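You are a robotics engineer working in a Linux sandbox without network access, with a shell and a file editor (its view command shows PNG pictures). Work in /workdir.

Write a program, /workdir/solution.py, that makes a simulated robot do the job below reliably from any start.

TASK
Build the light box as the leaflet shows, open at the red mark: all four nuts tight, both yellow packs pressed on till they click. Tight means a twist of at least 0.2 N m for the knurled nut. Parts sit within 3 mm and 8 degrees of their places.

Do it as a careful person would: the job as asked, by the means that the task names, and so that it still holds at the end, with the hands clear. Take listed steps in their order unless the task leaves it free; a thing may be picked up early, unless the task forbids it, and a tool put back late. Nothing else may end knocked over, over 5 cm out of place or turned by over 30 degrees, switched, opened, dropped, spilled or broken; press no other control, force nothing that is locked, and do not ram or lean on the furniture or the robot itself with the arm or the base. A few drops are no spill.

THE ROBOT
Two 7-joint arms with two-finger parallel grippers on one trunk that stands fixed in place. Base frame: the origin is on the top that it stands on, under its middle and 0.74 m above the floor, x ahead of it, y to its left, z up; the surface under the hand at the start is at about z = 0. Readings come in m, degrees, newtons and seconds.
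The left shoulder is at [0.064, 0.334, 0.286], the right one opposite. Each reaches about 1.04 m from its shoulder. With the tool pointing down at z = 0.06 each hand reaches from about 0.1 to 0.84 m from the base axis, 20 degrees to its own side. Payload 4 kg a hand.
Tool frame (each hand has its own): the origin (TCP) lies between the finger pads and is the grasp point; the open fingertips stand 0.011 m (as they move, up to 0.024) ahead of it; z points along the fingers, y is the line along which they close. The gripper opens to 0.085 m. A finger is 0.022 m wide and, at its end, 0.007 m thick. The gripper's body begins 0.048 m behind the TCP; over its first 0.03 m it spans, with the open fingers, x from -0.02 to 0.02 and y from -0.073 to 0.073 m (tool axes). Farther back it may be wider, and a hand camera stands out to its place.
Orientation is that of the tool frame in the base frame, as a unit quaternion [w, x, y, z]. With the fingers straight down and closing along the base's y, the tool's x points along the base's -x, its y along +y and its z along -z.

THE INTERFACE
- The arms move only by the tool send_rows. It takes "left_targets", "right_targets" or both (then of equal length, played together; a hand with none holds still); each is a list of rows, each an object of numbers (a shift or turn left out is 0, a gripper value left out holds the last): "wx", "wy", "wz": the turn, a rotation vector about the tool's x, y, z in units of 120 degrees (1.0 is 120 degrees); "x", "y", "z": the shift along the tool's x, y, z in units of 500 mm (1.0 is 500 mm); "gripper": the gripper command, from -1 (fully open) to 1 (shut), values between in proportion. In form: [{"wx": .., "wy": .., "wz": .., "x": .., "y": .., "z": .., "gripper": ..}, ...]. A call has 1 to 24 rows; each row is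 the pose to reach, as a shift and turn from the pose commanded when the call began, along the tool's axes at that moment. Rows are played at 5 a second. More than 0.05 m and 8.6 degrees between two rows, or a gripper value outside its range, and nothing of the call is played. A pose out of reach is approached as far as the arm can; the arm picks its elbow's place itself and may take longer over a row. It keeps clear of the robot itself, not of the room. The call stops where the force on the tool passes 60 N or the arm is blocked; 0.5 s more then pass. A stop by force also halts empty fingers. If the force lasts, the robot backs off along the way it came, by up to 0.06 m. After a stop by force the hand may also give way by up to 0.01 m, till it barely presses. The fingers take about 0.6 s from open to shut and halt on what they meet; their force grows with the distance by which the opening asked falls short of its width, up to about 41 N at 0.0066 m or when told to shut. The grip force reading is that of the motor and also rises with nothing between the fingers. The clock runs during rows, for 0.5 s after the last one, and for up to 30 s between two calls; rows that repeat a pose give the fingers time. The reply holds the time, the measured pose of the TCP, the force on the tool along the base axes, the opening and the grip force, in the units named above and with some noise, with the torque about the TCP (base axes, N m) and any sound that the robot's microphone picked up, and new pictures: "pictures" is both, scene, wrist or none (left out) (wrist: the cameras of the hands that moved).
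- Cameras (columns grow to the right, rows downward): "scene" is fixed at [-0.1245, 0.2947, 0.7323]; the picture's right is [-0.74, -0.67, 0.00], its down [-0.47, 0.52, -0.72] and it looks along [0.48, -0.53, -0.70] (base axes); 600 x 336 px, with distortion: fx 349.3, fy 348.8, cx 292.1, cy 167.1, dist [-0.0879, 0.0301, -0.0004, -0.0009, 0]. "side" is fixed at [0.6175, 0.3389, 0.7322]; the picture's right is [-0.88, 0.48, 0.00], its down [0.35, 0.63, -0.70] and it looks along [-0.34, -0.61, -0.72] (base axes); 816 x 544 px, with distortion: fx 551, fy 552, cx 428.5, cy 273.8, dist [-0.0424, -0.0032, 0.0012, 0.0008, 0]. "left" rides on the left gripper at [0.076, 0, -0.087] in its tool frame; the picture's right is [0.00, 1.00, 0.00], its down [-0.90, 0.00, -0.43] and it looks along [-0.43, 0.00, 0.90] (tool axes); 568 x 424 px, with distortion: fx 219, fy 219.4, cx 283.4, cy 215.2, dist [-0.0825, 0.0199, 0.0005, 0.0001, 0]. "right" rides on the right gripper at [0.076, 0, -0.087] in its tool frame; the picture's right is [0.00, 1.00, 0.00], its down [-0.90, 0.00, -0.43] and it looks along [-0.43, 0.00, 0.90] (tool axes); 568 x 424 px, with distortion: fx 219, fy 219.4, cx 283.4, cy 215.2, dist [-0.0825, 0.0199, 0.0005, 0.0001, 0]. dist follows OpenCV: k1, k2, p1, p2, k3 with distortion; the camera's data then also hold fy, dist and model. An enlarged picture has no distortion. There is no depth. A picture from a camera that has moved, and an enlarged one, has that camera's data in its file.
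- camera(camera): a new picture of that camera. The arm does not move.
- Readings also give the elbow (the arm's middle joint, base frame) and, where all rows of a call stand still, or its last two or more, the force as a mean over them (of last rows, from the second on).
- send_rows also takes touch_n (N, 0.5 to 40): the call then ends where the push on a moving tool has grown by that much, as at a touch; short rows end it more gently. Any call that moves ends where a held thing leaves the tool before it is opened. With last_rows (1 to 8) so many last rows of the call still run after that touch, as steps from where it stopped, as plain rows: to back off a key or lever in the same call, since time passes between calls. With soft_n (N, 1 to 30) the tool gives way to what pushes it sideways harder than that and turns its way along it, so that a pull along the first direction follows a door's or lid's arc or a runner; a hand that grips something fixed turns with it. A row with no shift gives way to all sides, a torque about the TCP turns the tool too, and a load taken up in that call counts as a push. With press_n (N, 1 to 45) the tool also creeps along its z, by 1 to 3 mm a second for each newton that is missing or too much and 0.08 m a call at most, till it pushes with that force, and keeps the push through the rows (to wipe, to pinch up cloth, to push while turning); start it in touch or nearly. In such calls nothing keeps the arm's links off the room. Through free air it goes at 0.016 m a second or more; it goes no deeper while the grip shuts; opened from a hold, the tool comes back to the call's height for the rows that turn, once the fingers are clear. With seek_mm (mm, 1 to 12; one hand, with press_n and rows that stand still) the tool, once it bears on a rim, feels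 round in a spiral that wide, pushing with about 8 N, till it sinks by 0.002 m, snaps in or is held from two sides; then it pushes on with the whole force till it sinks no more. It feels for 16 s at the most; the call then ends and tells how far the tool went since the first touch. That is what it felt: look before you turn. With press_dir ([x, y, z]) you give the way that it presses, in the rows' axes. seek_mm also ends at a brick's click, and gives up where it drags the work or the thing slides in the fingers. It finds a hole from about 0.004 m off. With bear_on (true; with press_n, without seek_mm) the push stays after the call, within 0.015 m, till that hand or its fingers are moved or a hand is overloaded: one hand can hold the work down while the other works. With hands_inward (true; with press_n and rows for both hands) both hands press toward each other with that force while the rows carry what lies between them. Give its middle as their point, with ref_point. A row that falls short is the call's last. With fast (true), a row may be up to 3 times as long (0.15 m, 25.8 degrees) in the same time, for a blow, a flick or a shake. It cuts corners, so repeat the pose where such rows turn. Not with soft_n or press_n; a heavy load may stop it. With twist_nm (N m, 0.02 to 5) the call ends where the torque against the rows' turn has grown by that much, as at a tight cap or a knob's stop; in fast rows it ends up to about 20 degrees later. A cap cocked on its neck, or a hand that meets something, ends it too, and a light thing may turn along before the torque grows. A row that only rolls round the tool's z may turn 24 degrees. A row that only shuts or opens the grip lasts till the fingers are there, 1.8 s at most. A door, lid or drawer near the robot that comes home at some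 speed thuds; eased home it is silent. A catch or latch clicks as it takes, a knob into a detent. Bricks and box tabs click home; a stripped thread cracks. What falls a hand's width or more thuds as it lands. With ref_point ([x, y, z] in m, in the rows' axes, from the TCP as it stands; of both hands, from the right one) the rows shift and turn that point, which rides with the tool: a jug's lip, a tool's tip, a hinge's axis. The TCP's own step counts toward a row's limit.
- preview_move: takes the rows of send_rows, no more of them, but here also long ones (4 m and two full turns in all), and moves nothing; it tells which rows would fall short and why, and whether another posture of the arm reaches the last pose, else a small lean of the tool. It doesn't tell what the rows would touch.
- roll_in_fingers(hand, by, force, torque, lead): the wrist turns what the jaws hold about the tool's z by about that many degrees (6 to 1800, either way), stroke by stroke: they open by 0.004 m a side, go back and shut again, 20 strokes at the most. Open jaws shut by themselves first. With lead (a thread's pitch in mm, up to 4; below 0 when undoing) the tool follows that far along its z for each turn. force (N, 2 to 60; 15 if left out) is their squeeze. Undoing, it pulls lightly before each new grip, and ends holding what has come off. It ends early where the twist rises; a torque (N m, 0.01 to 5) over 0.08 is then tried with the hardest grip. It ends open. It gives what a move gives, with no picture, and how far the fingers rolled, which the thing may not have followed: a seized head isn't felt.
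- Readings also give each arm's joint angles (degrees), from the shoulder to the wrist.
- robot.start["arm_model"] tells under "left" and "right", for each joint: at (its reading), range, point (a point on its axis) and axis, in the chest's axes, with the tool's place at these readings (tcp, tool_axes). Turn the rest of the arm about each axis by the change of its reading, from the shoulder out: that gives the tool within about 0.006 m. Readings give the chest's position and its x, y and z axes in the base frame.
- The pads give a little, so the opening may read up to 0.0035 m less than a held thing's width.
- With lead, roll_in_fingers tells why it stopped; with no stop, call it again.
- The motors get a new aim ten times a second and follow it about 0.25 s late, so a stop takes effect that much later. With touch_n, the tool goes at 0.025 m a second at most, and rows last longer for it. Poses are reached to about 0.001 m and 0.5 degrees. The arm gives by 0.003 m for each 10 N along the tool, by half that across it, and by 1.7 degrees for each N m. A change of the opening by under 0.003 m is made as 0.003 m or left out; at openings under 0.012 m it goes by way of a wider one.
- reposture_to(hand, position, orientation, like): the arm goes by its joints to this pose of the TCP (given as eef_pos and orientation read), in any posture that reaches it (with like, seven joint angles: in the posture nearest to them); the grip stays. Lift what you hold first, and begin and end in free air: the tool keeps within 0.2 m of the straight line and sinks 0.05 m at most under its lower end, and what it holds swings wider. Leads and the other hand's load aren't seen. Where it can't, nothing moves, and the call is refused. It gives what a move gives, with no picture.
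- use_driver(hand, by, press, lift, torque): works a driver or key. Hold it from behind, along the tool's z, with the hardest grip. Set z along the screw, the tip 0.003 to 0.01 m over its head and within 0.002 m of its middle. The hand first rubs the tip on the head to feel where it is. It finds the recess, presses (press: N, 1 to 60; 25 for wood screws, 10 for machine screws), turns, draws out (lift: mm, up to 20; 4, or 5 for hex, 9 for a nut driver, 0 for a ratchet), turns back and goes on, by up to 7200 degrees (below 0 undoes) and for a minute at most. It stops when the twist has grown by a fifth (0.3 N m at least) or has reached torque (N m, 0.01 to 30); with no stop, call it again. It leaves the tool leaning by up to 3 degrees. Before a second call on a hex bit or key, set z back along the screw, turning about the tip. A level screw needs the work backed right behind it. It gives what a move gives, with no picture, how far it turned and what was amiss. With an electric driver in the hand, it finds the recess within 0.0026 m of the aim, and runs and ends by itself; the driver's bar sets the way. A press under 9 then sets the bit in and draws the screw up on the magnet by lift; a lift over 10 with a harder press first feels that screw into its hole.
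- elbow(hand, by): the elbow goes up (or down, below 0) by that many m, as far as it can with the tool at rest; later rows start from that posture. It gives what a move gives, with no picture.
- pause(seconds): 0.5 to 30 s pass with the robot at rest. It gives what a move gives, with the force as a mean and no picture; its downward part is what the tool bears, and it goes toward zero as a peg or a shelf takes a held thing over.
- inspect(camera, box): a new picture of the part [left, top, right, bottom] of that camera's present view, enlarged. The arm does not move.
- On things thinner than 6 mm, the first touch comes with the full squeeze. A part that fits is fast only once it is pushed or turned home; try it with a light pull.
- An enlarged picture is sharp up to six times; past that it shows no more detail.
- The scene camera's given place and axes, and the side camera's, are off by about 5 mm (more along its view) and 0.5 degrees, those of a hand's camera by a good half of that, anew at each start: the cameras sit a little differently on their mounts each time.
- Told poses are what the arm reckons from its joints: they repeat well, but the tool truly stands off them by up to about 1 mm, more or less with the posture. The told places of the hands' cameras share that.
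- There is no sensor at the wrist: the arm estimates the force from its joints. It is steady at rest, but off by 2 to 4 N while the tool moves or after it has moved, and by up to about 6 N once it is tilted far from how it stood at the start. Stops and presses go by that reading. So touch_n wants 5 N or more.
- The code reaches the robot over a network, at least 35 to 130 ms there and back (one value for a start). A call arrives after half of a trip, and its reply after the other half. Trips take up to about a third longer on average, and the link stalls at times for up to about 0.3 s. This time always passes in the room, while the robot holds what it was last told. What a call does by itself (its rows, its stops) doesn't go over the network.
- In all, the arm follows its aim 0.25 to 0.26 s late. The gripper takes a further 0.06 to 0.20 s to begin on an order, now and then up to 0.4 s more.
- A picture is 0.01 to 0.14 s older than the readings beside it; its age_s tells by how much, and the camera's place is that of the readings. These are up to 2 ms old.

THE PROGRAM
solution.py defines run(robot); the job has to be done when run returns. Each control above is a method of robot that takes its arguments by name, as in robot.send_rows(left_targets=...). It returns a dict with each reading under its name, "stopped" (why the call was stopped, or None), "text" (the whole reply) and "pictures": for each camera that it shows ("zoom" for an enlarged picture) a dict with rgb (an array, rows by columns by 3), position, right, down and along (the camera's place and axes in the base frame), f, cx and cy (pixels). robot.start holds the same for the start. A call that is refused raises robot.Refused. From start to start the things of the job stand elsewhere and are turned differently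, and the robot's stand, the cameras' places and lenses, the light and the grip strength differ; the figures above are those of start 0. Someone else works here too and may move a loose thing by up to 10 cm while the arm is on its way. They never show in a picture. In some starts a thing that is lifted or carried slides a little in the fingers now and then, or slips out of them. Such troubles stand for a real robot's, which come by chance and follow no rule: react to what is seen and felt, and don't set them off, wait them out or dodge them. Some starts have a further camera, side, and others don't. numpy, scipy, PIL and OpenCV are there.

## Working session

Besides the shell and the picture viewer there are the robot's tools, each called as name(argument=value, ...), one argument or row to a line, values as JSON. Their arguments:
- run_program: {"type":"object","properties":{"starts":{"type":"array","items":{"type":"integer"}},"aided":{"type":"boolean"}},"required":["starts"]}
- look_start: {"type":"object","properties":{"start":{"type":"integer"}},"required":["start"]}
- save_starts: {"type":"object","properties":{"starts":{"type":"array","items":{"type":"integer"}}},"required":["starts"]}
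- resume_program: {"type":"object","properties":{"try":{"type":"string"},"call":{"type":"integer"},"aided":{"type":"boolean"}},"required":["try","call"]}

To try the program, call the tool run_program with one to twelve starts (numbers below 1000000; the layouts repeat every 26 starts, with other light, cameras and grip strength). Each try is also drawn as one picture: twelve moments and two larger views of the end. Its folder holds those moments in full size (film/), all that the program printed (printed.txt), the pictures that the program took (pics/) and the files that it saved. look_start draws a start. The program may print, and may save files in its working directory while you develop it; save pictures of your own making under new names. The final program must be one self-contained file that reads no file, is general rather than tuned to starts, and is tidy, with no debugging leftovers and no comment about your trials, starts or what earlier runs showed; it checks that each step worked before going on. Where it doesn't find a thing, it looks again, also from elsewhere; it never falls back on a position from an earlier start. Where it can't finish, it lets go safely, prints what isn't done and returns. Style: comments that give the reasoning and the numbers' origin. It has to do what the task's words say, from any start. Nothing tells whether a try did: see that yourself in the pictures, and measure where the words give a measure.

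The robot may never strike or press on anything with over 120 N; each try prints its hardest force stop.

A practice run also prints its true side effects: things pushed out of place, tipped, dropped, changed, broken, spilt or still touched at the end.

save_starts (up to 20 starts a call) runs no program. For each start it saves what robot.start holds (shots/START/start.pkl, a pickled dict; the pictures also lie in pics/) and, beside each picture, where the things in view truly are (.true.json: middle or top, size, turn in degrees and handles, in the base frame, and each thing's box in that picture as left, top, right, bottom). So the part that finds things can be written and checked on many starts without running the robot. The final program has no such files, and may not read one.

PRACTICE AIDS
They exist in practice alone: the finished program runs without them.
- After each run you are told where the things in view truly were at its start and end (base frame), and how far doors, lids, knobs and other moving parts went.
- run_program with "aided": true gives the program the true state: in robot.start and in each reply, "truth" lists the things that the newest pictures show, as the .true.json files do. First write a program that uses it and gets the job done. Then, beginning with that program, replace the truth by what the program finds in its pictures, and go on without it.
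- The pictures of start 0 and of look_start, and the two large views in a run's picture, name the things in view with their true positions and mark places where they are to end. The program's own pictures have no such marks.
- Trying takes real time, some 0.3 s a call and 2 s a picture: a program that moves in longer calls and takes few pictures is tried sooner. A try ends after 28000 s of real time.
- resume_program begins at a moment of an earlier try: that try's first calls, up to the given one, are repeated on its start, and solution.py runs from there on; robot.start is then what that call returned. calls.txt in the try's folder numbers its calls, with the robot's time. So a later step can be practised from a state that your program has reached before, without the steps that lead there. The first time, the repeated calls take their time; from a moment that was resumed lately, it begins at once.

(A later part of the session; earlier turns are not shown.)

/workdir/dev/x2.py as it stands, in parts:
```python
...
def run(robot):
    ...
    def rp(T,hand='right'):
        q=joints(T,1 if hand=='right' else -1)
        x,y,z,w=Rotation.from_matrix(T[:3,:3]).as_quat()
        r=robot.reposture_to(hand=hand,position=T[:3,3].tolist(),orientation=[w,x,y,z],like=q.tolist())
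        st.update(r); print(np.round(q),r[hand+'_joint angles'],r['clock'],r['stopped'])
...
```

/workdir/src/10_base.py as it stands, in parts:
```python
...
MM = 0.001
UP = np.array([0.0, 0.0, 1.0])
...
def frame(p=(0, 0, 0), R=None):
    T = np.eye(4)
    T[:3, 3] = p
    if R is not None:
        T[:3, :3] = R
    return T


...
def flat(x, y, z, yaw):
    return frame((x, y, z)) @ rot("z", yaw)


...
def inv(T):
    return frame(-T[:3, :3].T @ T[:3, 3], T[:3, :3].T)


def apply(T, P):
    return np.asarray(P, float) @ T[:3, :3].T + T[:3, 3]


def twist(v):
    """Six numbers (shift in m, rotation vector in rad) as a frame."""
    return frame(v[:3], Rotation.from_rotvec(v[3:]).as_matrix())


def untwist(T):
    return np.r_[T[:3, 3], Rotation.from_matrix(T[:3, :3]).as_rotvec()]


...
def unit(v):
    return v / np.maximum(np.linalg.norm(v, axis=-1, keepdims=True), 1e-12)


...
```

View /workdir/view/s1.png

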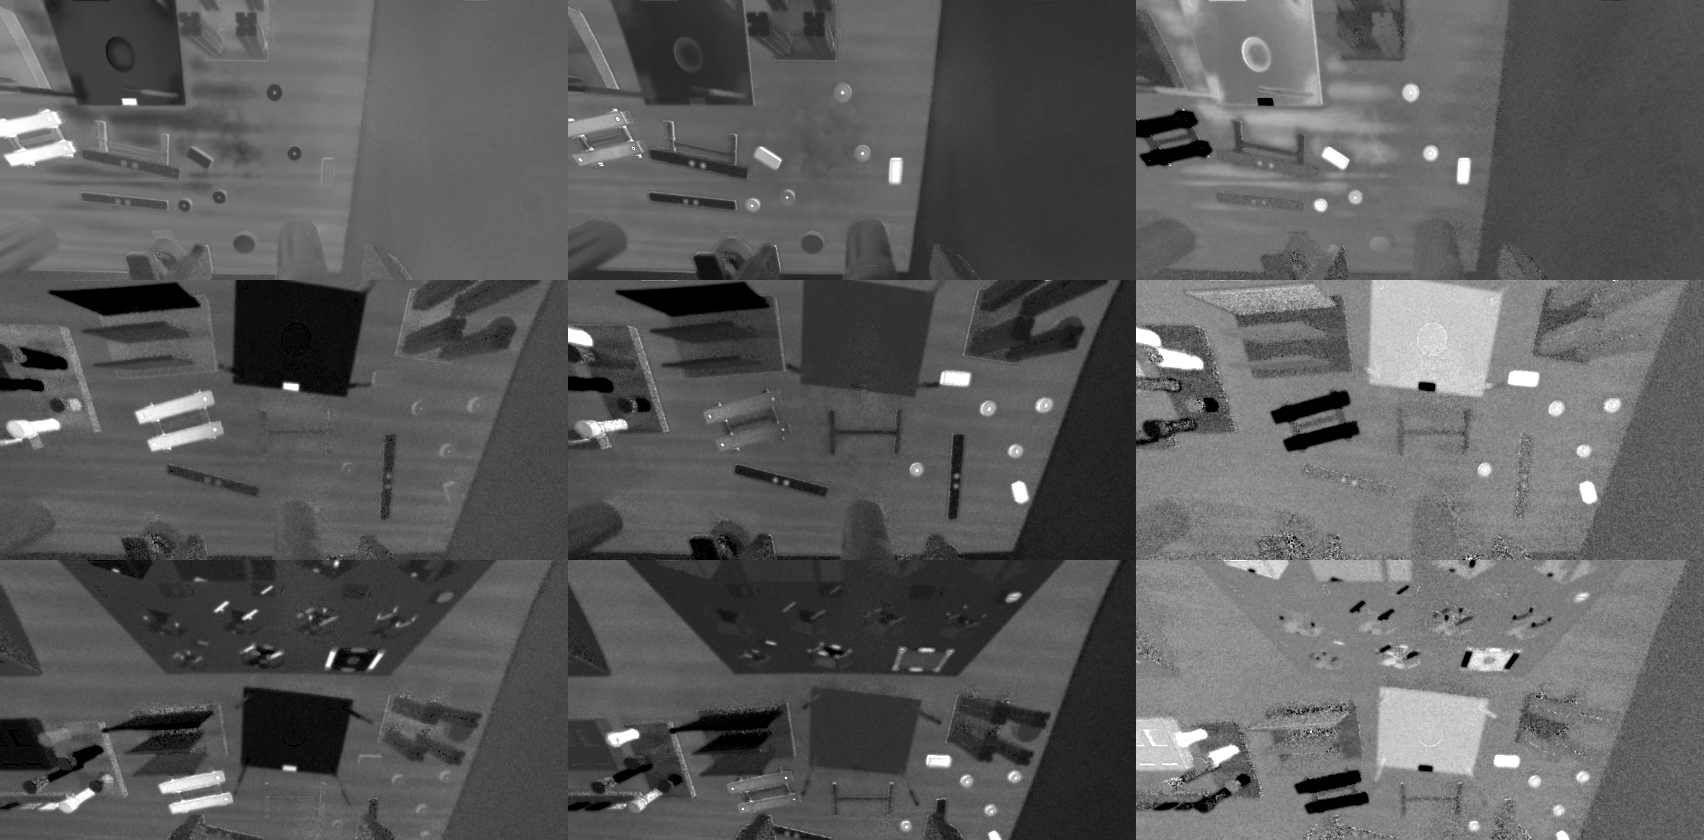

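```bash
cd /workdir; cat > src/20_shapes.py <<'E'


# ---------------------------------------------------------------- shapes

def rectangle(lx, ly, x=0.0, y=0.0):
    return np.array([(-1, -1), (1, -1), (1, 1), (-1, 1)]) * [lx / 2, ly / 2] + [x, y]


def circle(diameter, x=0.0, y=0.0, n=24):
    a = np.arange(n) * 2 * np.pi / n
    return np.c_[np.cos(a), np.sin(a)] * diameter / 2 + [x, y]


class Solid:
    """An upright convex prism; it hides what is behind it and must not be run into."""

    def __init__(self, outline, z0, z1):
        side = np.roll(outline, -1, 0) - outline
        out = unit(np.c_[side[:, 1], -side[:, 0], np.zeros(len(side))])
        self.normals = np.vstack([out, UP, -UP])
        self.offsets = np.r_[(out[:, :2] * outline).sum(1), z1, -z0]

    def distance(self, P):
        return (P @ self.normals.T - self.offsets).max(-1)

    def hides(self, eye, P, grow):
        start = self.normals @ eye - self.offsets - grow
        rate = (P - eye) @ self.normals.T
        t = -start / np.where(np.abs(rate) < 1e-9, 1e-9, rate)
        enter = np.where(rate < 0, t, -np.inf).max(1)
        leave = np.where(rate >= 0, t, np.inf).min(1)
        return (enter < leave) & (enter < 1) & (leave > 0)


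class Shape:
    """A part as solids and as points along its edges, each with the edge's
    direction and the normals of the two faces that meet there.  The origin is
    the middle of the underside, x runs along the length."""

    def __init__(self):
        self.solids = []
        self.points = np.zeros((0, 4, 3))

    def edge(self, a, b, face1, face2, step):
        a, b = np.array(a, float), np.array(b, float)
        n = max(1, round(np.linalg.norm(b - a) / step))
        new = [(a + (b - a) * (i + 0.5) / n, unit(b - a), face1, face2) for i in range(n)]
        self.points = np.concatenate([self.points, np.array(new, float)])
        return self

    def rim(self, outline, z, step, up=1, out=1):
        """The edge round a top (up=1) or bottom face; out=-1 for a hole, 0 for a print."""
        for a, b in zip(outline, np.roll(outline, -1, 0)):
            side = unit(np.array([b[1] - a[1], a[0] - b[0], 0])) * out if out else UP
            self.edge([*a, z], [*b, z], UP * up, side, step)
        return self

    def solid(self, outline, z0, z1):
        self.solids.append(Solid(outline, z0, z1))
        return self

    def block(self, outline, z0, z1, step):
        self.solid(outline, z0, z1).rim(outline, z1, step).rim(outline, z0, step, up=-1)
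        if len(outline) == 4:
            faces = self.solids[-1].normals[:4]
            for i, corner in enumerate(outline):
                self.edge([*corner, z0], [*corner, z1], faces[i], faces[i - 1], step)
        return self
E
cat > src/30_vision.py <<'E'


# ---------------------------------------------------------------- pictures

class View:
    """A picture with its camera.  mount is the measured error of the told camera place."""

    def __init__(self, picture, mount=np.eye(4), hand=None, blockers=()):
        self.rgb = np.asarray(picture["rgb"], np.float32)
        self.size = np.array(self.rgb.shape[1::-1])
        self.focal = np.array([picture["f"], picture.get("fy", picture["f"])])
        self.centre = np.array([picture["cx"], picture["cy"]])
        self.dist = picture.get("dist", np.zeros(5))
        axes = np.array([picture[k] for k in ("right", "down", "along")]).T
        self.told = frame(picture["position"], Rotation.from_matrix(axes).as_matrix())
        self.mount, self.hand, self.blockers = mount, hand, list(blockers)
        self._slopes = {}

    @property
    def pose(self):
        return self.told @ self.mount

    def project(self, P):
        Q = apply(inv(self.pose), P)
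        depth = np.maximum(Q[..., 2], 1e-6)
        # The lens formula folds back far outside the picture, so clip there.
        x, y = np.clip(Q[..., 0] / depth, -2.2, 2.2), np.clip(Q[..., 1] / depth, -2.2, 2.2)
        k1, k2, p1, p2 = self.dist[:4]
        r = x * x + y * y
        g = 1 + k1 * r + k2 * r * r
        return np.stack([x * g + 2 * p1 * x * y + p2 * (r + 2 * x * x),
                         y * g + p1 * (r + 2 * y * y) + 2 * p2 * x * y], -1) * self.focal + self.centre

    def shows(self, P, others=(), border=4):
        uv = self.project(P)
        seen = ((uv > border) & (uv < self.size - 1 - border)).all(-1)
        eye = self.pose[:3, 3]
        for shape, T, grow in [(s, T, 1.5 * MM) for s, T in self.blockers] + list(others):
            back = inv(T)
            for solid in shape.solids:
                seen[seen] = ~solid.hides(apply(back, eye), apply(back, P[seen]), grow)
        return seen

    def slopes(self, level):
        """Gradients of brightness and of two colour ratios at 1/2**level of the size.
        Ratios don't change in a shadow, so they count more than brightness."""
        if level not in self._slopes:
            small = cv2.GaussianBlur(self.rgb, (0, 0), 0.8)
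            for _ in range(level):
                small = cv2.pyrDown(small)
            r, g, b = np.moveaxis(np.log(small + 20), -1, 0)
            layers = np.dstack([g, 2.5 * (r - g), 2 * (g - b)])
            self._slopes[level] = np.stack([cv2.Sobel(layers, cv2.CV_32F, *d, scale=1 / 8)
                                            for d in ((1, 0), (0, 1))], -1)
        return self._slopes[level]


def sample(image, uv):
    flat_uv = np.float32(uv).reshape(len(uv), -1, 2)
    got = cv2.remap(image, flat_uv[..., 0], flat_uv[..., 1], cv2.INTER_LINEAR, borderMode=cv2.BORDER_REPLICATE)
    return got.reshape(uv.shape[:-1] + image.shape[2:])


def outline_in(view, shape, T, axes, others):
    """The shape's visible edge points: pixels, edge normals, and how the pixels
    move with each of the given twists of the shape."""
    P, along, face1, face2 = np.moveaxis(shape.points, 1, 0)
    ray = unit(apply(inv(T), view.pose[:3, 3]) - P)
    keep = np.maximum((face1 * ray).sum(1), (face2 * ray).sum(1)) > 0.02
    keep &= np.abs((along * ray).sum(1)) < 0.985
    P, along = P[keep], along[keep]
    keep = view.shows(apply(T, P), [(shape, T, -0.6 * MM)] + [(s, S, 1 * MM) for s, S in others])
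    P, along = P[keep], along[keep]
    uv = view.project(apply(T, P))
    tangent = unit(view.project(apply(T, P + along * 1e-4)) - uv)
    moves = [(view.project(apply(T @ twist(a * 1e-4), P)) - uv) / 1e-4 for a in axes]
    return uv, tangent[:, ::-1] * [1, -1], np.stack(moves, -1)


def edge_strength(view, level, uv, normal):
    """0 to 1: how clearly an edge with this normal runs through each pixel."""
    slopes = view.slopes(level)
    at = np.clip(np.rint(uv / 2 ** level).astype(int), 0, np.array(slopes.shape[1::-1]) - 1)
    g = slopes[at[..., 1], at[..., 0]]
    nx, ny = np.float32(normal[..., :1]), np.float32(normal[..., 1:])
    across = np.sqrt(((g[..., 0] * nx + g[..., 1] * ny) ** 2).sum(-1))
    along = np.sqrt(((g[..., 1] * nx - g[..., 0] * ny) ** 2).sum(-1))
    net = np.maximum(across - along, 0)
    return net / (net + 0.06)


def nearest_edges(view, uv, normal, reach):
    """For each point the sub-pixel distance to the best edge across it, and whether there is one."""
    steps = np.arange(-reach - 1.5, reach + 1.6, 0.5)
    tangent = normal[:, ::-1] * [1, -1]
    line = uv[:, None] + steps[:, None] * normal[:, None]
    profile = sum(sample(view.rgb, line + t * tangent[:, None]) for t in (-2, -1, 0, 1, 2)) / 5
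    change = profile[:, 4:] + profile[:, 3:-1] - profile[:, 1:-3] - profile[:, :-4]
    slope = np.linalg.norm(change, axis=-1) / 3
    left, mid, right = slope[:, :-2], slope[:, 1:-1], slope[:, 2:]
    steps = steps[3:-3]
    merit = np.where((mid >= left) & (mid > right), np.sqrt(mid), 0) * np.exp(-0.7 * (steps / reach) ** 2)
    i, k = np.arange(len(uv)), merit.argmax(1)
    a, b, c = left[i, k], mid[i, k], right[i, k]
    offset = steps[k] + 0.25 * (a - c) / np.minimum(a - 2 * b + c, -1e-6)
    # Grain gives slopes of about one grey level a pixel.
    return offset, (merit[i, k] > 0) & (b > 2.0 + 0.008 * profile.mean((1, 2)))


X, Y, Z, ROLL, PITCH, YAW = np.eye(6)
DEG = np.radians(1)


class Fit:
    def __init__(self, pose, quality, count):
        self.pose, self.quality, self.count = pose, quality, count


def search(views, shape, T, freedom, others):
    """Coarse-to-fine search of the pose over the ranges in freedom; the few best poses."""
    axes, ranges = np.array([a for a, _ in freedom]), np.array([r for _, r in freedom])
    seen = [(v,) + outline_in(v, shape, T, axes, others) for v in views]
    seen = [(v, uv[::k], n[::k], J[::k]) for v, uv, n, J in seen if len(uv) for k in [1 + len(uv) // 160]]
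    if not seen:
        return []
    pixels = np.sqrt(np.mean(np.concatenate([(J ** 2).sum(1) for _, _, _, J in seen]), 0))
    level = 0
    while level < 4 and np.prod(2 * np.ceil(ranges * pixels / 2 ** level / 1.5) + 1) > 5000:
        level += 1
    step = 1.5 * 2 ** level / pixels
    grid = [np.linspace(-r, r, 2 * int(np.ceil(r / s)) + 1) * (r > 0.4 * s) for r, s in zip(ranges, step)]
    tries = np.stack(np.meshgrid(*[np.unique(g) for g in grid]), -1).reshape(-1, len(axes))
    around = np.stack(np.meshgrid(*[(-1, 0, 1)] * len(axes)), -1).reshape(-1, len(axes))
    while True:
        score = sum(edge_strength(v, level, uv + np.einsum("nik,mk->mni", J, tries), n).sum(1)
                    for v, uv, n, J in seen)
        best = []
        for k in np.argsort(-score)[:300]:
            if len(best) < 6 and all(np.abs((tries[k] - b) / step).max() > 1.6 for b in best):
                best.append(tries[k])
        if level == 0:
            return [T @ twist(b @ axes) for b in best[:3]]
        level, step = level - 1, step / 2
        tries = np.concatenate([b + around * step for b in best])


def refine(views, shape, T, freedom, others):
    axes, ranges = np.array([a for a, _ in freedom]), np.array([r for _, r in freedom])
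    quality = count = 0
    for reach in (4, 3, 2.5, 2, 2):
        rows = [(np.einsum("ni,nik->nk", n, J),) + nearest_edges(v, uv, n, reach)
                for v in views for uv, n, J in [outline_in(v, shape, T, axes, others)] if len(uv)]
        if not rows:
            return Fit(T, 0, 0)
        A, offset, found = (np.concatenate(c) for c in zip(*rows))
        move = np.zeros(len(axes))
        for _ in range(4):
            w = found / (1 + ((offset - A @ move) / (0.3 * reach)) ** 2) ** 2
            # The weak prior keeps a freedom that the picture says nothing about where it was.
            move = np.linalg.solve((A.T * w) @ A + np.diag(9 / ranges ** 2), (A.T * w) @ offset)
        T = T @ twist(move @ axes)
        quality, count = np.mean(found & (np.abs(offset - A @ move) < 1.2)), len(offset)
    return Fit(T, quality, count)


def fit(views, shape, T, freedom, others=()):
    """Lay a shape's edges on those in the pictures.  freedom lists (twist, range) in
    the shape's own axes; quality is the share of its visible edge points that lie on an edge."""
    fits = [refine(views, shape, S, freedom, others) for S in search(views, shape, T, freedom, others)]
    return max(fits, key=lambda f: f.quality, default=Fit(T, 0, 0))


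def on_table(reach, turn=0.0):
    return [(X, reach), (Y, reach)] + ([(YAW, turn * DEG)] if turn else [])
E
cat > dev/util.py <<'E'
import pickle,sys,glob,time,json
import numpy as np,cv2
np.set_printoptions(precision=2,suppress=True,linewidth=200)
def src(*pre):
    return ''.join(open(f).read() for f in sorted(glob.glob('/workdir/src/*.py')) if not pre or any(f.split('/')[-1].startswith(p) for p in pre))
def draw(view,items,scale=1,crop=False):
    im=np.clip(view.rgb[...,::-1],0,255).astype(np.uint8); im=cv2.resize(im,None,fx=scale,fy=scale,interpolation=cv2.INTER_CUBIC)
    for shape,T,col in items:
        uv,n,J=outline_in(view,shape,T,np.eye(6)[:1],[])
        for u,v in (uv+0.5)*scale-0.5: cv2.circle(im,(int(round(u*8)),int(round(v*8))),6,col,-1,cv2.LINE_AA,3)
    return im
def tile(ims,cols,out='/workdir/view/s1.png',w=None,labels=None):
    if w: ims=[cv2.resize(i,(w,int(i.shape[0]*w/i.shape[1])),interpolation=cv2.INTER_AREA) for i in ims]
    w=max(i.shape[1] for i in ims);h=max(i.shape[0] for i in ims)
    S=np.zeros(((len(ims)+cols-1)//cols*h,cols*w,3),np.uint8)
    for k,i in enumerate(ims):
        S[k//cols*h:k//cols*h+i.shape[0],k%cols*w:k%cols*w+i.shape[1]]=i
        if labels: cv2.putText(S,str(labels[k]),(k%cols*w+3,k//cols*h+14),0,0.45,(0,255,255),1,cv2.LINE_AA)
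    cv2.imwrite(out,S)
E
cat > dev/t_cal.py <<'E'
exec(open('/workdir/dev/util.py').read()); exec(src('1','2','30'))
from scipy.optimize import least_squares
B=Shape().block(rectangle(.21,.16),0,.01,6*MM)
ims=[]
for s in (1,2,6,9,10,12,13,24):
    t,log=pickle.load(open(f'/workdir/runs/008_start{s}/log.pkl','rb'))
    b=[x for x in t if x['name']=='light box base'][0]; T0=flat(*b['centre'][:2],0,b['yaw'])
    vs=[View(c) for tag,c,_ in log if tag=='calz']; obs=[]
    C=np.c_[rectangle(.21,.16),[.01]*4]
    t0=time.time()
    for v in vs:
        f=fit([v],B,T0,on_table(.008,2)+[(Z,.006)])
        f2=refine([v],B,f.pose,on_table(.008,2)+[(Z,.006),(ROLL,DEG),(PITCH,DEG)],[])
        obs.append(v.project(apply(f2.pose,C)))
        #print(round(f.quality,2),round(f2.quality,2),untwist(inv(T0)@f2.pose)*[1e3,1e3,1e3,57.3,57.3,57.3])
    def res(p):
        T=T0@twist(np.r_[p[6:8],0,p[8:11]]); r=[]
        for v,o in zip(vs,obs):
            v.mount=twist(p[:6]); r.append((v.project(apply(T,C))-o).ravel())
        return np.r_[np.concatenate(r)/0.2,p[:3]/.003,p[3:6]/(.25*DEG)]
    R=least_squares(res,np.zeros(11),x_scale=1e-3);p=R.x
    print(s,'mount',p[:3]*1e3,np.degrees(p[3:6]),'base',p[6:8]*1e3,np.degrees(p[8:]),'rms px',round(np.std(R.fun[:32])*.2,2),round(f2.quality,2),round(time.time()-t0,1))
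    T=T0@twist(np.r_[p[6:8],0,p[8:11]])
    pickle.dump((twist(p[:6]),T),open(f'/workdir/runs/008_start{s}/cal.pkl','wb'))
    if s in(1,10): ims+=[draw(v,[(B,T,(0,0,255))],1.5) for v in vs[:2]]
tile(ims,2)
E
python3 dev/t_cal.py
```

```text
1 mount [-0.37 -0.96  5.44] [0.1  0.17 0.04] base [ 1.3 -0.7] [-0.06 -0.23 -0.22] rms px 0.28 0.96 0.2
2 mount [1.11 0.79 1.53] [-0.11 -0.01  0.02] base [ 0.39 -0.2 ] [ 0.06  0.04 -0.28] rms px 0.16 0.96 0.2
6 mount [-5.55  1.32 -1.65] [-0.29  0.02  0.07] base [ 0.74 -0.72] [-0.06 -0.11 -0.35] rms px 0.07 0.98 0.2
9 mount [-0.19 -2.06  1.32] [-0.18  0.32  0.11] base [-0.26  0.05] [-0.04 -0.03 -0.15] rms px 0.17 0.94 0.2
10 mount [-2.91  1.97  0.61] [-0.01 -0.04 -0.01] base [1.79 0.15] [ 0.1  -0.18  0.49] rms px 0.17 0.95 0.2
12 mount [0.05 0.97 4.69] [-0.07  0.17  0.07] base [ 0.88 -0.4 ] [ 0.03 -0.07 -0.42] rms px 0.18 0.98 0.2
13 mount [0.29 1.78 8.63] [-0.04  0.06  0.  ] base [1.21 1.11] [ 0.07 -0.17  0.16] rms px 0.16 0.96 0.2
24 mount [-0.3  -2.88 -1.14] [0.1  0.25 0.15] base [-0.32 -0.51] [-0.04  0.   -0.38] rms px 0.19 0.97 0.2
```

```bash
cd /workdir; cat >> dev/util.py <<'E'
def loadpic(f):
    c=json.load(open(f.replace('.png','.json'))); c['rgb']=cv2.imread(f)[...,::-1]
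    return {k:(np.array(v) if isinstance(v,list) else v) for k,v in c.items()}
def ortho(view,T,x0,x1,y0,y1,z,res=0.1e-3,grid=1e-3,gain=1.0):
    xs=np.arange(x0,x1,res);ys=np.arange(y1,y0,-res)
    P=np.stack(list(np.meshgrid(xs,ys))+[np.full((len(ys),len(xs)),z)],-1)
    im=np.clip(sample(view.rgb,view.project(apply(T,P)))[...,::-1]*gain,0,255).astype(np.uint8).copy()
    for x in np.arange(np.ceil(x0/grid),x1/grid):
        u=int(round((x*grid-x0)/res)); big=int(x)%5==0
        cv2.line(im,(u,0),(u,12 if big else 5),(0,255,255),1)
        if big: cv2.putText(im,'%g'%(x*grid*1e3),(u+2,22),0,.35,(0,255,255),1)
    for y in np.arange(np.ceil(y0/grid),y1/grid):
        v=int(round((y1-y*grid)/res)); big=int(y)%5==0
        cv2.line(im,(0,v),(12 if big else 5,v),(0,255,255),1)
        if big: cv2.putText(im,'%g'%(y*grid*1e3),(14,v+4),0,.35,(0,255,255),1)
    return im
def fitdims(views,make,p0,names=None,reach=(6,4,3,2,2)):
    """make(p)->list of (shape,T)"""
    p=np.array(p0,float)
    for r in reach:
        A=[];b=[]
        items=make(p); alts=[make(p+np.eye(len(p))[k]*1e-2) for k in range(len(p))]
        for v in views:
            for i,(sh,T) in enumerate(items):
                P,al,f1,f2=np.moveaxis(sh.points,1,0); ray=unit(apply(inv(T),v.pose[:3,3])-P)
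                keep=(np.maximum((f1*ray).sum(1),(f2*ray).sum(1))>0.02)&(np.abs((al*ray).sum(1))<0.985)
                keep&=v.shows(apply(T,P),[(s,S,-0.6e-3) for s,S in items])
                if not keep.any(): continue
                uv=v.project(apply(T,P[keep])); t=unit(v.project(apply(T,P[keep]+al[keep]*1e-4))-uv); n=t[:,::-1]*[1,-1]
                J=np.stack([((v.project(apply(a[i][1],a[i][0].points[keep,0]))-uv)*n).sum(1)/1e-2 for a in alts],1)
                o,f=nearest_edges(v,uv,n,r); A.append(J[f]);b.append(o[f])
        A=np.concatenate(A);b=np.concatenate(b);m=np.zeros(len(p))
        for _ in range(5):
            w=1/(1+((b-A@m)/(0.3*r))**2)**2; m=np.linalg.solve((A.T*w)@A+np.eye(len(p))*0.05,(A.T*w)@b)
        p+=m
    print(dict(zip(names.split(),np.round(p,2).tolist())),'n',len(b),'med',round(float(np.median(np.abs(b-A@m))),2))
    return p
E
cat > dev/t_dims.py <<'E'
exec(open('/workdir/dev/util.py').read()); exec(src('1','2','30'))
for s in (1,6,24):
    mount,T=pickle.load(open(f'/workdir/runs/008_start{s}/cal.pkl','rb'))
    t,log=pickle.load(open(f'/workdir/runs/008_start{s}/log.pkl','rb'))
    vs=[View(c,mount) for tag,c,_ in log if tag=='calz']
    def mk(p):
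        p=p*MM
        sh=Shape().rim(circle(p[0],p[1],p[2],48),p[3],1,out=-1)
        return [(sh,T)]
    fitdims(vs,mk,[53,0,0,10],'d x y z')
    def mk(p):
        p=p*MM; sh=Shape().rim(rectangle(p[0],p[1],p[2],p[3]),.01,.0051,out=0); return [(sh,T)]
    fitdims(vs,mk,[30.3,16,0,-72],'lx ly x y')
    def mk(p):
        p=p*MM; sh=Shape()
        for sx in(-1,1):
            for sy in(-1,1): sh.block(rectangle(p[2],p[2],sx*p[0],sy*p[1]),.01,.12,.0051)
        return [(sh,T)]
    fitdims(vs,mk,[90,65,8],'x y w')
mount,T=pickle.load(open(f'/workdir/runs/008_start1/cal.pkl','rb'))
V={int(f.split('/')[-1][:3]):View(loadpic(f),mount) for f in glob.glob('/workdir/runs/006_start1/pics/*_zoom.png')}
ims=[ortho(V[12],flat(.408,-.42,0,0),-.018,.018,-.018,.018,.12,.06e-3),
ortho(V[53],flat(.212,-.214,0,-69),-.034,.034,-.02,.02,.025,.11e-3,gain=2),
ortho(V[54],flat(.212,-.214,0,-69),-.11,-.07,-.02,.02,.025,.07e-3,gain=2),
ortho(V[63],flat(.255,-.363,0,0),-.018,.018,-.018,.018,.016,.06e-3),
ortho(V[73],flat(.345,-.41,0,0),-.04,.02,-.03,.03,.016,.1e-3),
ortho(V[42],flat(.253,.055,0,-90),-.085,-.045,-.02,.02,.02,.07e-3),
]
tile(ims,3)
E
python3 dev/t_dims.py
```

```text
{'d': 51.52, 'x': 0.06, 'y': -0.11, 'z': 9.36} n 192 med 0.21
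{'lx': 29.73, 'ly': 16.62, 'x': 0.02, 'y': -72.15} n 49 med 0.23
{'x': 89.97, 'y': 65.05, 'w': 7.72} n 890 med 0.32
{'d': 51.66, 'x': -0.02, 'y': -0.09, 'z': 9.41} n 192 med 0.07
{'lx': 30.07, 'ly': 12.36, 'x': -0.02, 'y': -74.39} n 64 med 0.05
{'x': 90.17, 'y': 65.1, 'w': 7.77} n 1093 med 0.19
{'d': 51.58, 'x': -0.04, 'y': -0.09, 'z': 9.39} n 192 med 0.11
{'lx': 29.88, 'ly': 12.22, 'x': -0.03, 'y': -74.43} n 64 med 0.08
{'x': 90.1, 'y': 65.07, 'w': 7.75} n 823 med 0.21
```

View /workdir/view/s1.png

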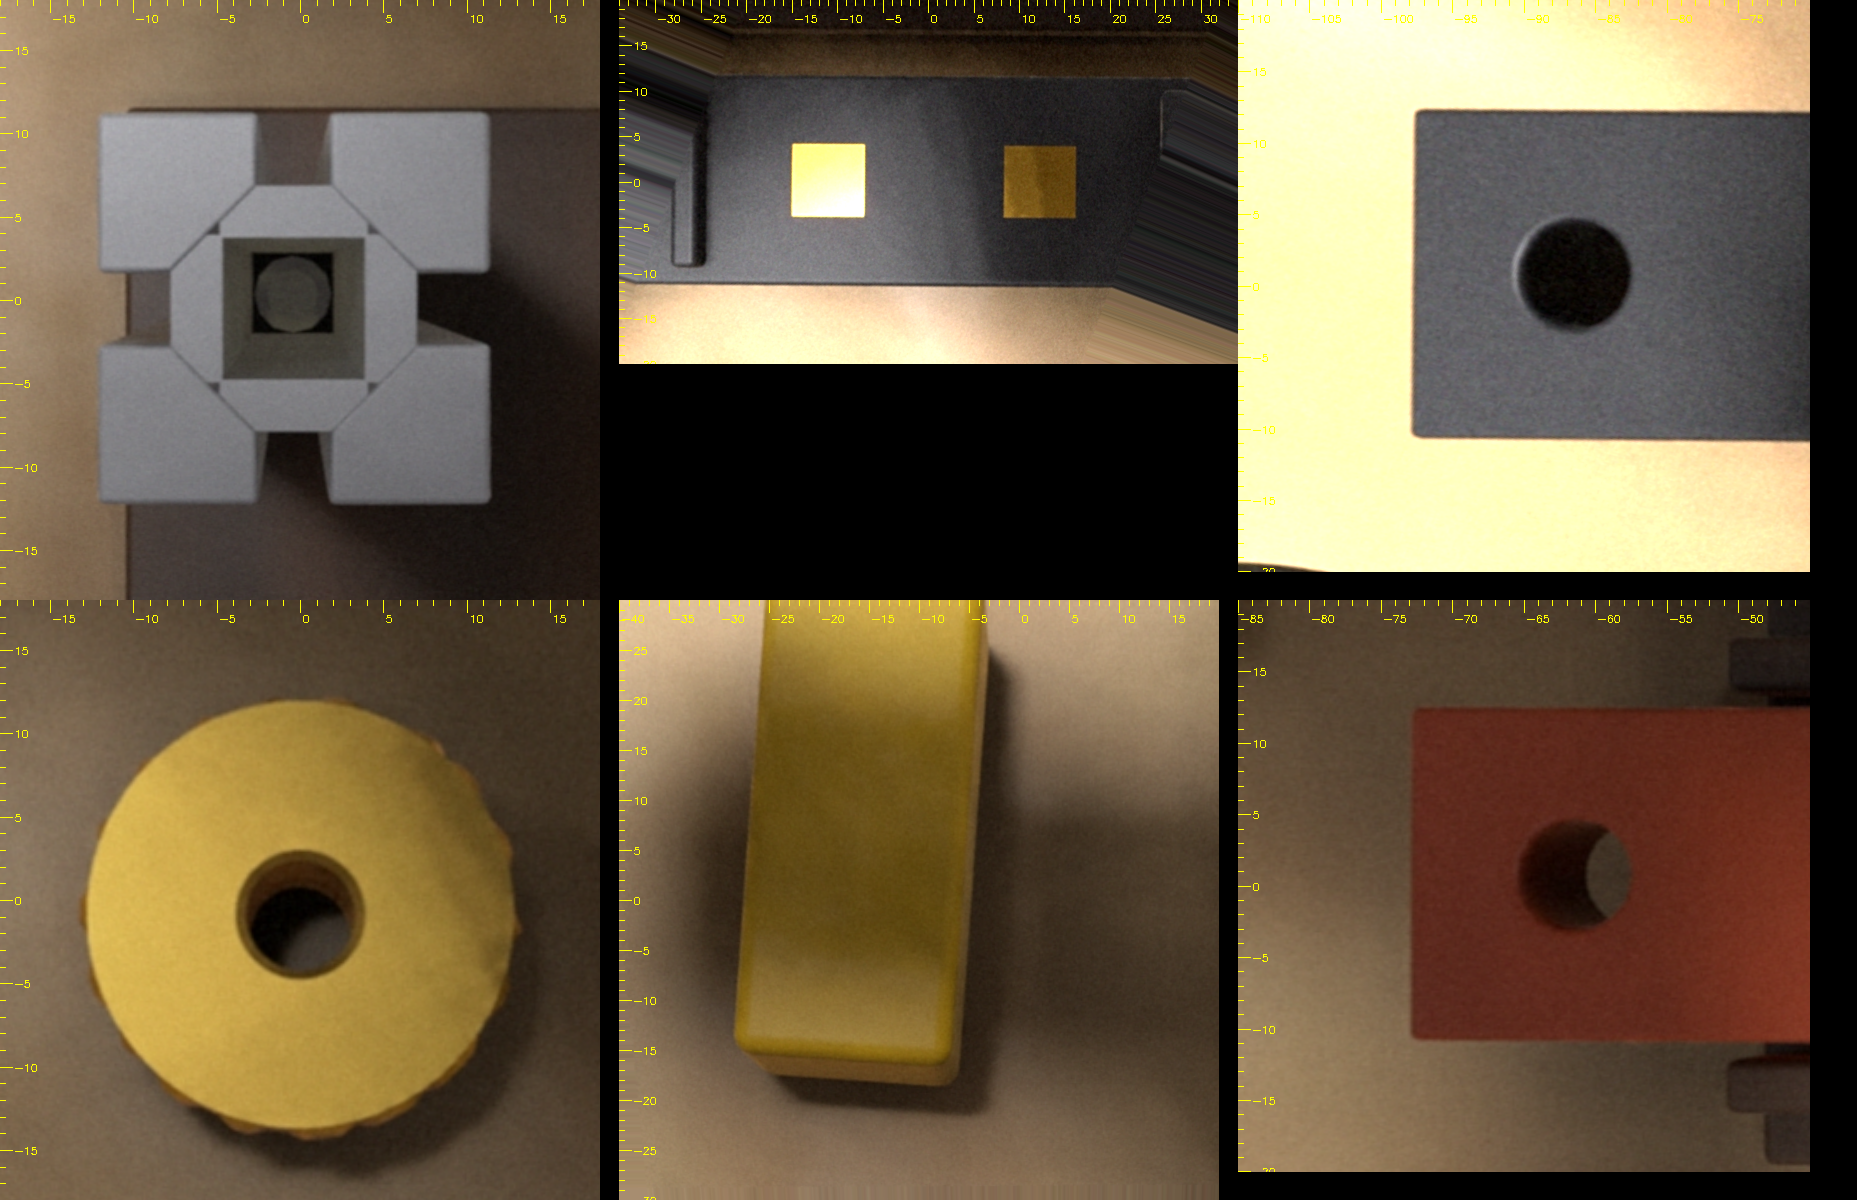

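```bash
cd /workdir && ls -la . src dev runs && cat src/10_base.py src/20_shapes.py
```

```text
.:
total 44
drwxr-xr-x  9 agent agent 4096 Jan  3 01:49 .
drwxr-xr-x 22 root  root  4096 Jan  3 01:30 ..
drwxr-xr-x  2 agent agent 4096 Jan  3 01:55 dev
drwxr-xr-x  2 agent agent 4096 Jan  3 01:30 pics
drwxr-xr-x 15 agent agent 4096 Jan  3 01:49 runs
drwxr-xr-x 28 agent agent 4096 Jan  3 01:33 shots
-rw-r--r--  1 agent agent 3460 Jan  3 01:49 solution.py
drwxr-xr-x  2 agent agent 4096 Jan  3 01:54 src
drwxr-xr-x  3 agent agent 4096 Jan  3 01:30 start0
drwxr-xr-x  2 agent agent 4096 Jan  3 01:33 view

dev:
total 72
drwxr-xr-x 2 agent agent  4096 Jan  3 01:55 .
drwxr-xr-x 9 agent agent  4096 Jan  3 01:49 ..
-rw-r--r-- 1 agent agent  2292 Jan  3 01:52 colstat.py
-rw-r--r-- 1 agent agent   649 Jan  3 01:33 layouts.py
-rw-r--r-- 1 agent agent 21423 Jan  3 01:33 layouts.txt
-rw-r--r-- 1 agent agent  3713 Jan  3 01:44 lib0.py
-rw-r--r-- 1 agent agent   692 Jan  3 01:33 sheet.py
-rw-r--r-- 1 agent agent  1471 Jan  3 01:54 t_cal.py
-rw-r--r-- 1 agent agent  1445 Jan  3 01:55 t_dims.py
-rw-r--r-- 1 agent agent   965 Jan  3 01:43 topdown.py
-rw-r--r-- 1 agent agent  3454 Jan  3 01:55 util.py
-rw-r--r-- 1 agent agent  2050 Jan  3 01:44 x1.py
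-rw-r--r-- 1 agent agent  1787 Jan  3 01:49 x2.py

runs:
total 60
drwxr-xr-x 15 agent agent 4096 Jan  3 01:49 .
drwxr-xr-x  9 agent agent 4096 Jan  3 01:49 ..
drwxr-xr-x  3 agent agent 4096 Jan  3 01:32 002_start1
drwxr-xr-x  4 agent agent 4096 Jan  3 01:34 004_start1
drwxr-xr-x  4 agent agent 4096 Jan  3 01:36 005_start1
drwxr-xr-x  4 agent agent 4096 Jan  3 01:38 006_start1
drwxr-xr-x  4 agent agent 4096 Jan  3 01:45 007_start1
drwxr-xr-x  4 agent agent 4096 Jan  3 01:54 008_start1
drwxr-xr-x  4 agent agent 4096 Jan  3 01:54 008_start10
drwxr-xr-x  4 agent agent 4096 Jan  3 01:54 008_start12
drwxr-xr-x  4 agent agent 4096 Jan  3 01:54 008_start13
drwxr-xr-x  4 agent agent 4096 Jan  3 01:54 008_start2
drwxr-xr-x  4 agent agent 4096 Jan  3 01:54 008_start24
drwxr-xr-x  4 agent agent 4096 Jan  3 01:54 008_start6
drwxr-xr-x  4 agent agent 4096 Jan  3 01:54 008_start9

src:
total 28
drwxr-xr-x 2 agent agent 4096 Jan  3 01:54 .
drwxr-xr-x 9 agent agent 4096 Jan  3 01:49 ..
-rw-r--r-- 1 agent agent 1673 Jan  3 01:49 10_base.py
-rw-r--r-- 1 agent agent 2691 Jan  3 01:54 20_shapes.py
-rw-r--r-- 1 agent agent 8498 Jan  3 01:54 30_vision.py
import cv2
import numpy as np
from scipy.spatial.transform import Rotation

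MM = 0.001
UP = np.array([0.0, 0.0, 1.0])


class Trouble(Exception):
    """A step went wrong in a way that its caller may try again."""


# ---------------------------------------------------------------- geometry

def frame(p=(0, 0, 0), R=None):
    T = np.eye(4)
    T[:3, 3] = p
    if R is not None:
        T[:3, :3] = R
    return T


def rot(axis, degrees):
    return frame(R=Rotation.from_euler(axis, degrees, degrees=True).as_matrix())


def flat(x, y, z, yaw):
    return frame((x, y, z)) @ rot("z", yaw)


def shifted(T, d):
    return frame(d) @ T


def inv(T):
    return frame(-T[:3, :3].T @ T[:3, 3], T[:3, :3].T)


def apply(T, P):
    return np.asarray(P, float) @ T[:3, :3].T + T[:3, 3]


def twist(v):
    """Six numbers (shift in m, rotation vector in rad) as a frame."""
    return frame(v[:3], Rotation.from_rotvec(v[3:]).as_matrix())


def untwist(T):
    return np.r_[T[:3, 3], Rotation.from_matrix(T[:3, :3]).as_rotvec()]


def yaw_of(T):
    return np.degrees(np.arctan2(T[1, 0], T[0, 0]))


def tilt_of(T):
    return np.degrees(np.arccos(np.clip(T[2, 2], -1, 1)))


def wrap(angle, period=360.0):
    return (angle + period / 2) % period - period / 2


def apart(A, B):
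    return np.linalg.norm(A[:2, 3] - B[:2, 3])


def unit(v):
    return v / np.maximum(np.linalg.norm(v, axis=-1, keepdims=True), 1e-12)


def hand_pose(p, yaw, lean=0.0):
    """Fingers down, the hand camera on the side that yaw points to; lean tips
    the wrist toward the camera's side, about the line along which the jaws close."""
    return flat(*p, yaw) @ rot("y", lean) @ rot("x", 180)


# ---------------------------------------------------------------- shapes

def rectangle(lx, ly, x=0.0, y=0.0):
    return np.array([(-1, -1), (1, -1), (1, 1), (-1, 1)]) * [lx / 2, ly / 2] + [x, y]


def circle(diameter, x=0.0, y=0.0, n=24):
    a = np.arange(n) * 2 * np.pi / n
    return np.c_[np.cos(a), np.sin(a)] * diameter / 2 + [x, y]


class Solid:
    """An upright convex prism; it hides what is behind it and must not be run into."""

    def __init__(self, outline, z0, z1):
        side = np.roll(outline, -1, 0) - outline
        out = unit(np.c_[side[:, 1], -side[:, 0], np.zeros(len(side))])
        self.normals = np.vstack([out, UP, -UP])
        self.offsets = np.r_[(out[:, :2] * outline).sum(1), z1, -z0]

    def distance(self, P):
        return (P @ self.normals.T - self.offsets).max(-1)

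    def hides(self, eye, P, grow):
        start = self.normals @ eye - self.offsets - grow
        rate = (P - eye) @ self.normals.T
        t = -start / np.where(np.abs(rate) < 1e-9, 1e-9, rate)
        enter = np.where(rate < 0, t, -np.inf).max(1)
        leave = np.where(rate >= 0, t, np.inf).min(1)
        return (enter < leave) & (enter < 1) & (leave > 0)


class Shape:
    """A part as solids and as points along its edges, each with the edge's
    direction and the normals of the two faces that meet there.  The origin is
    the middle of the underside, x runs along the length."""

    def __init__(self):
        self.solids = []
        self.points = np.zeros((0, 4, 3))

    def edge(self, a, b, face1, face2, step):
        a, b = np.array(a, float), np.array(b, float)
        n = max(1, round(np.linalg.norm(b - a) / step))
        new = [(a + (b - a) * (i + 0.5) / n, unit(b - a), face1, face2) for i in range(n)]
        self.points = np.concatenate([self.points, np.array(new, float)])
        return self

    def rim(self, outline, z, step, up=1, out=1):
        """The edge round a top (up=1) or bottom face; out=-1 for a hole, 0 for a print."""
        for a, b in zip(outline, np.roll(outline, -1, 0)):
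            side = unit(np.array([b[1] - a[1], a[0] - b[0], 0])) * out if out else UP
            self.edge([*a, z], [*b, z], UP * up, side, step)
        return self

    def solid(self, outline, z0, z1):
        self.solids.append(Solid(outline, z0, z1))
        return self

    def block(self, outline, z0, z1, step):
        self.solid(outline, z0, z1).rim(outline, z1, step).rim(outline, z0, step, up=-1)
        if len(outline) == 4:
            faces = self.solids[-1].normals[:4]
            for i, corner in enumerate(outline):
                self.edge([*corner, z0], [*corner, z1], faces[i], faces[i - 1], step)
        return self
```

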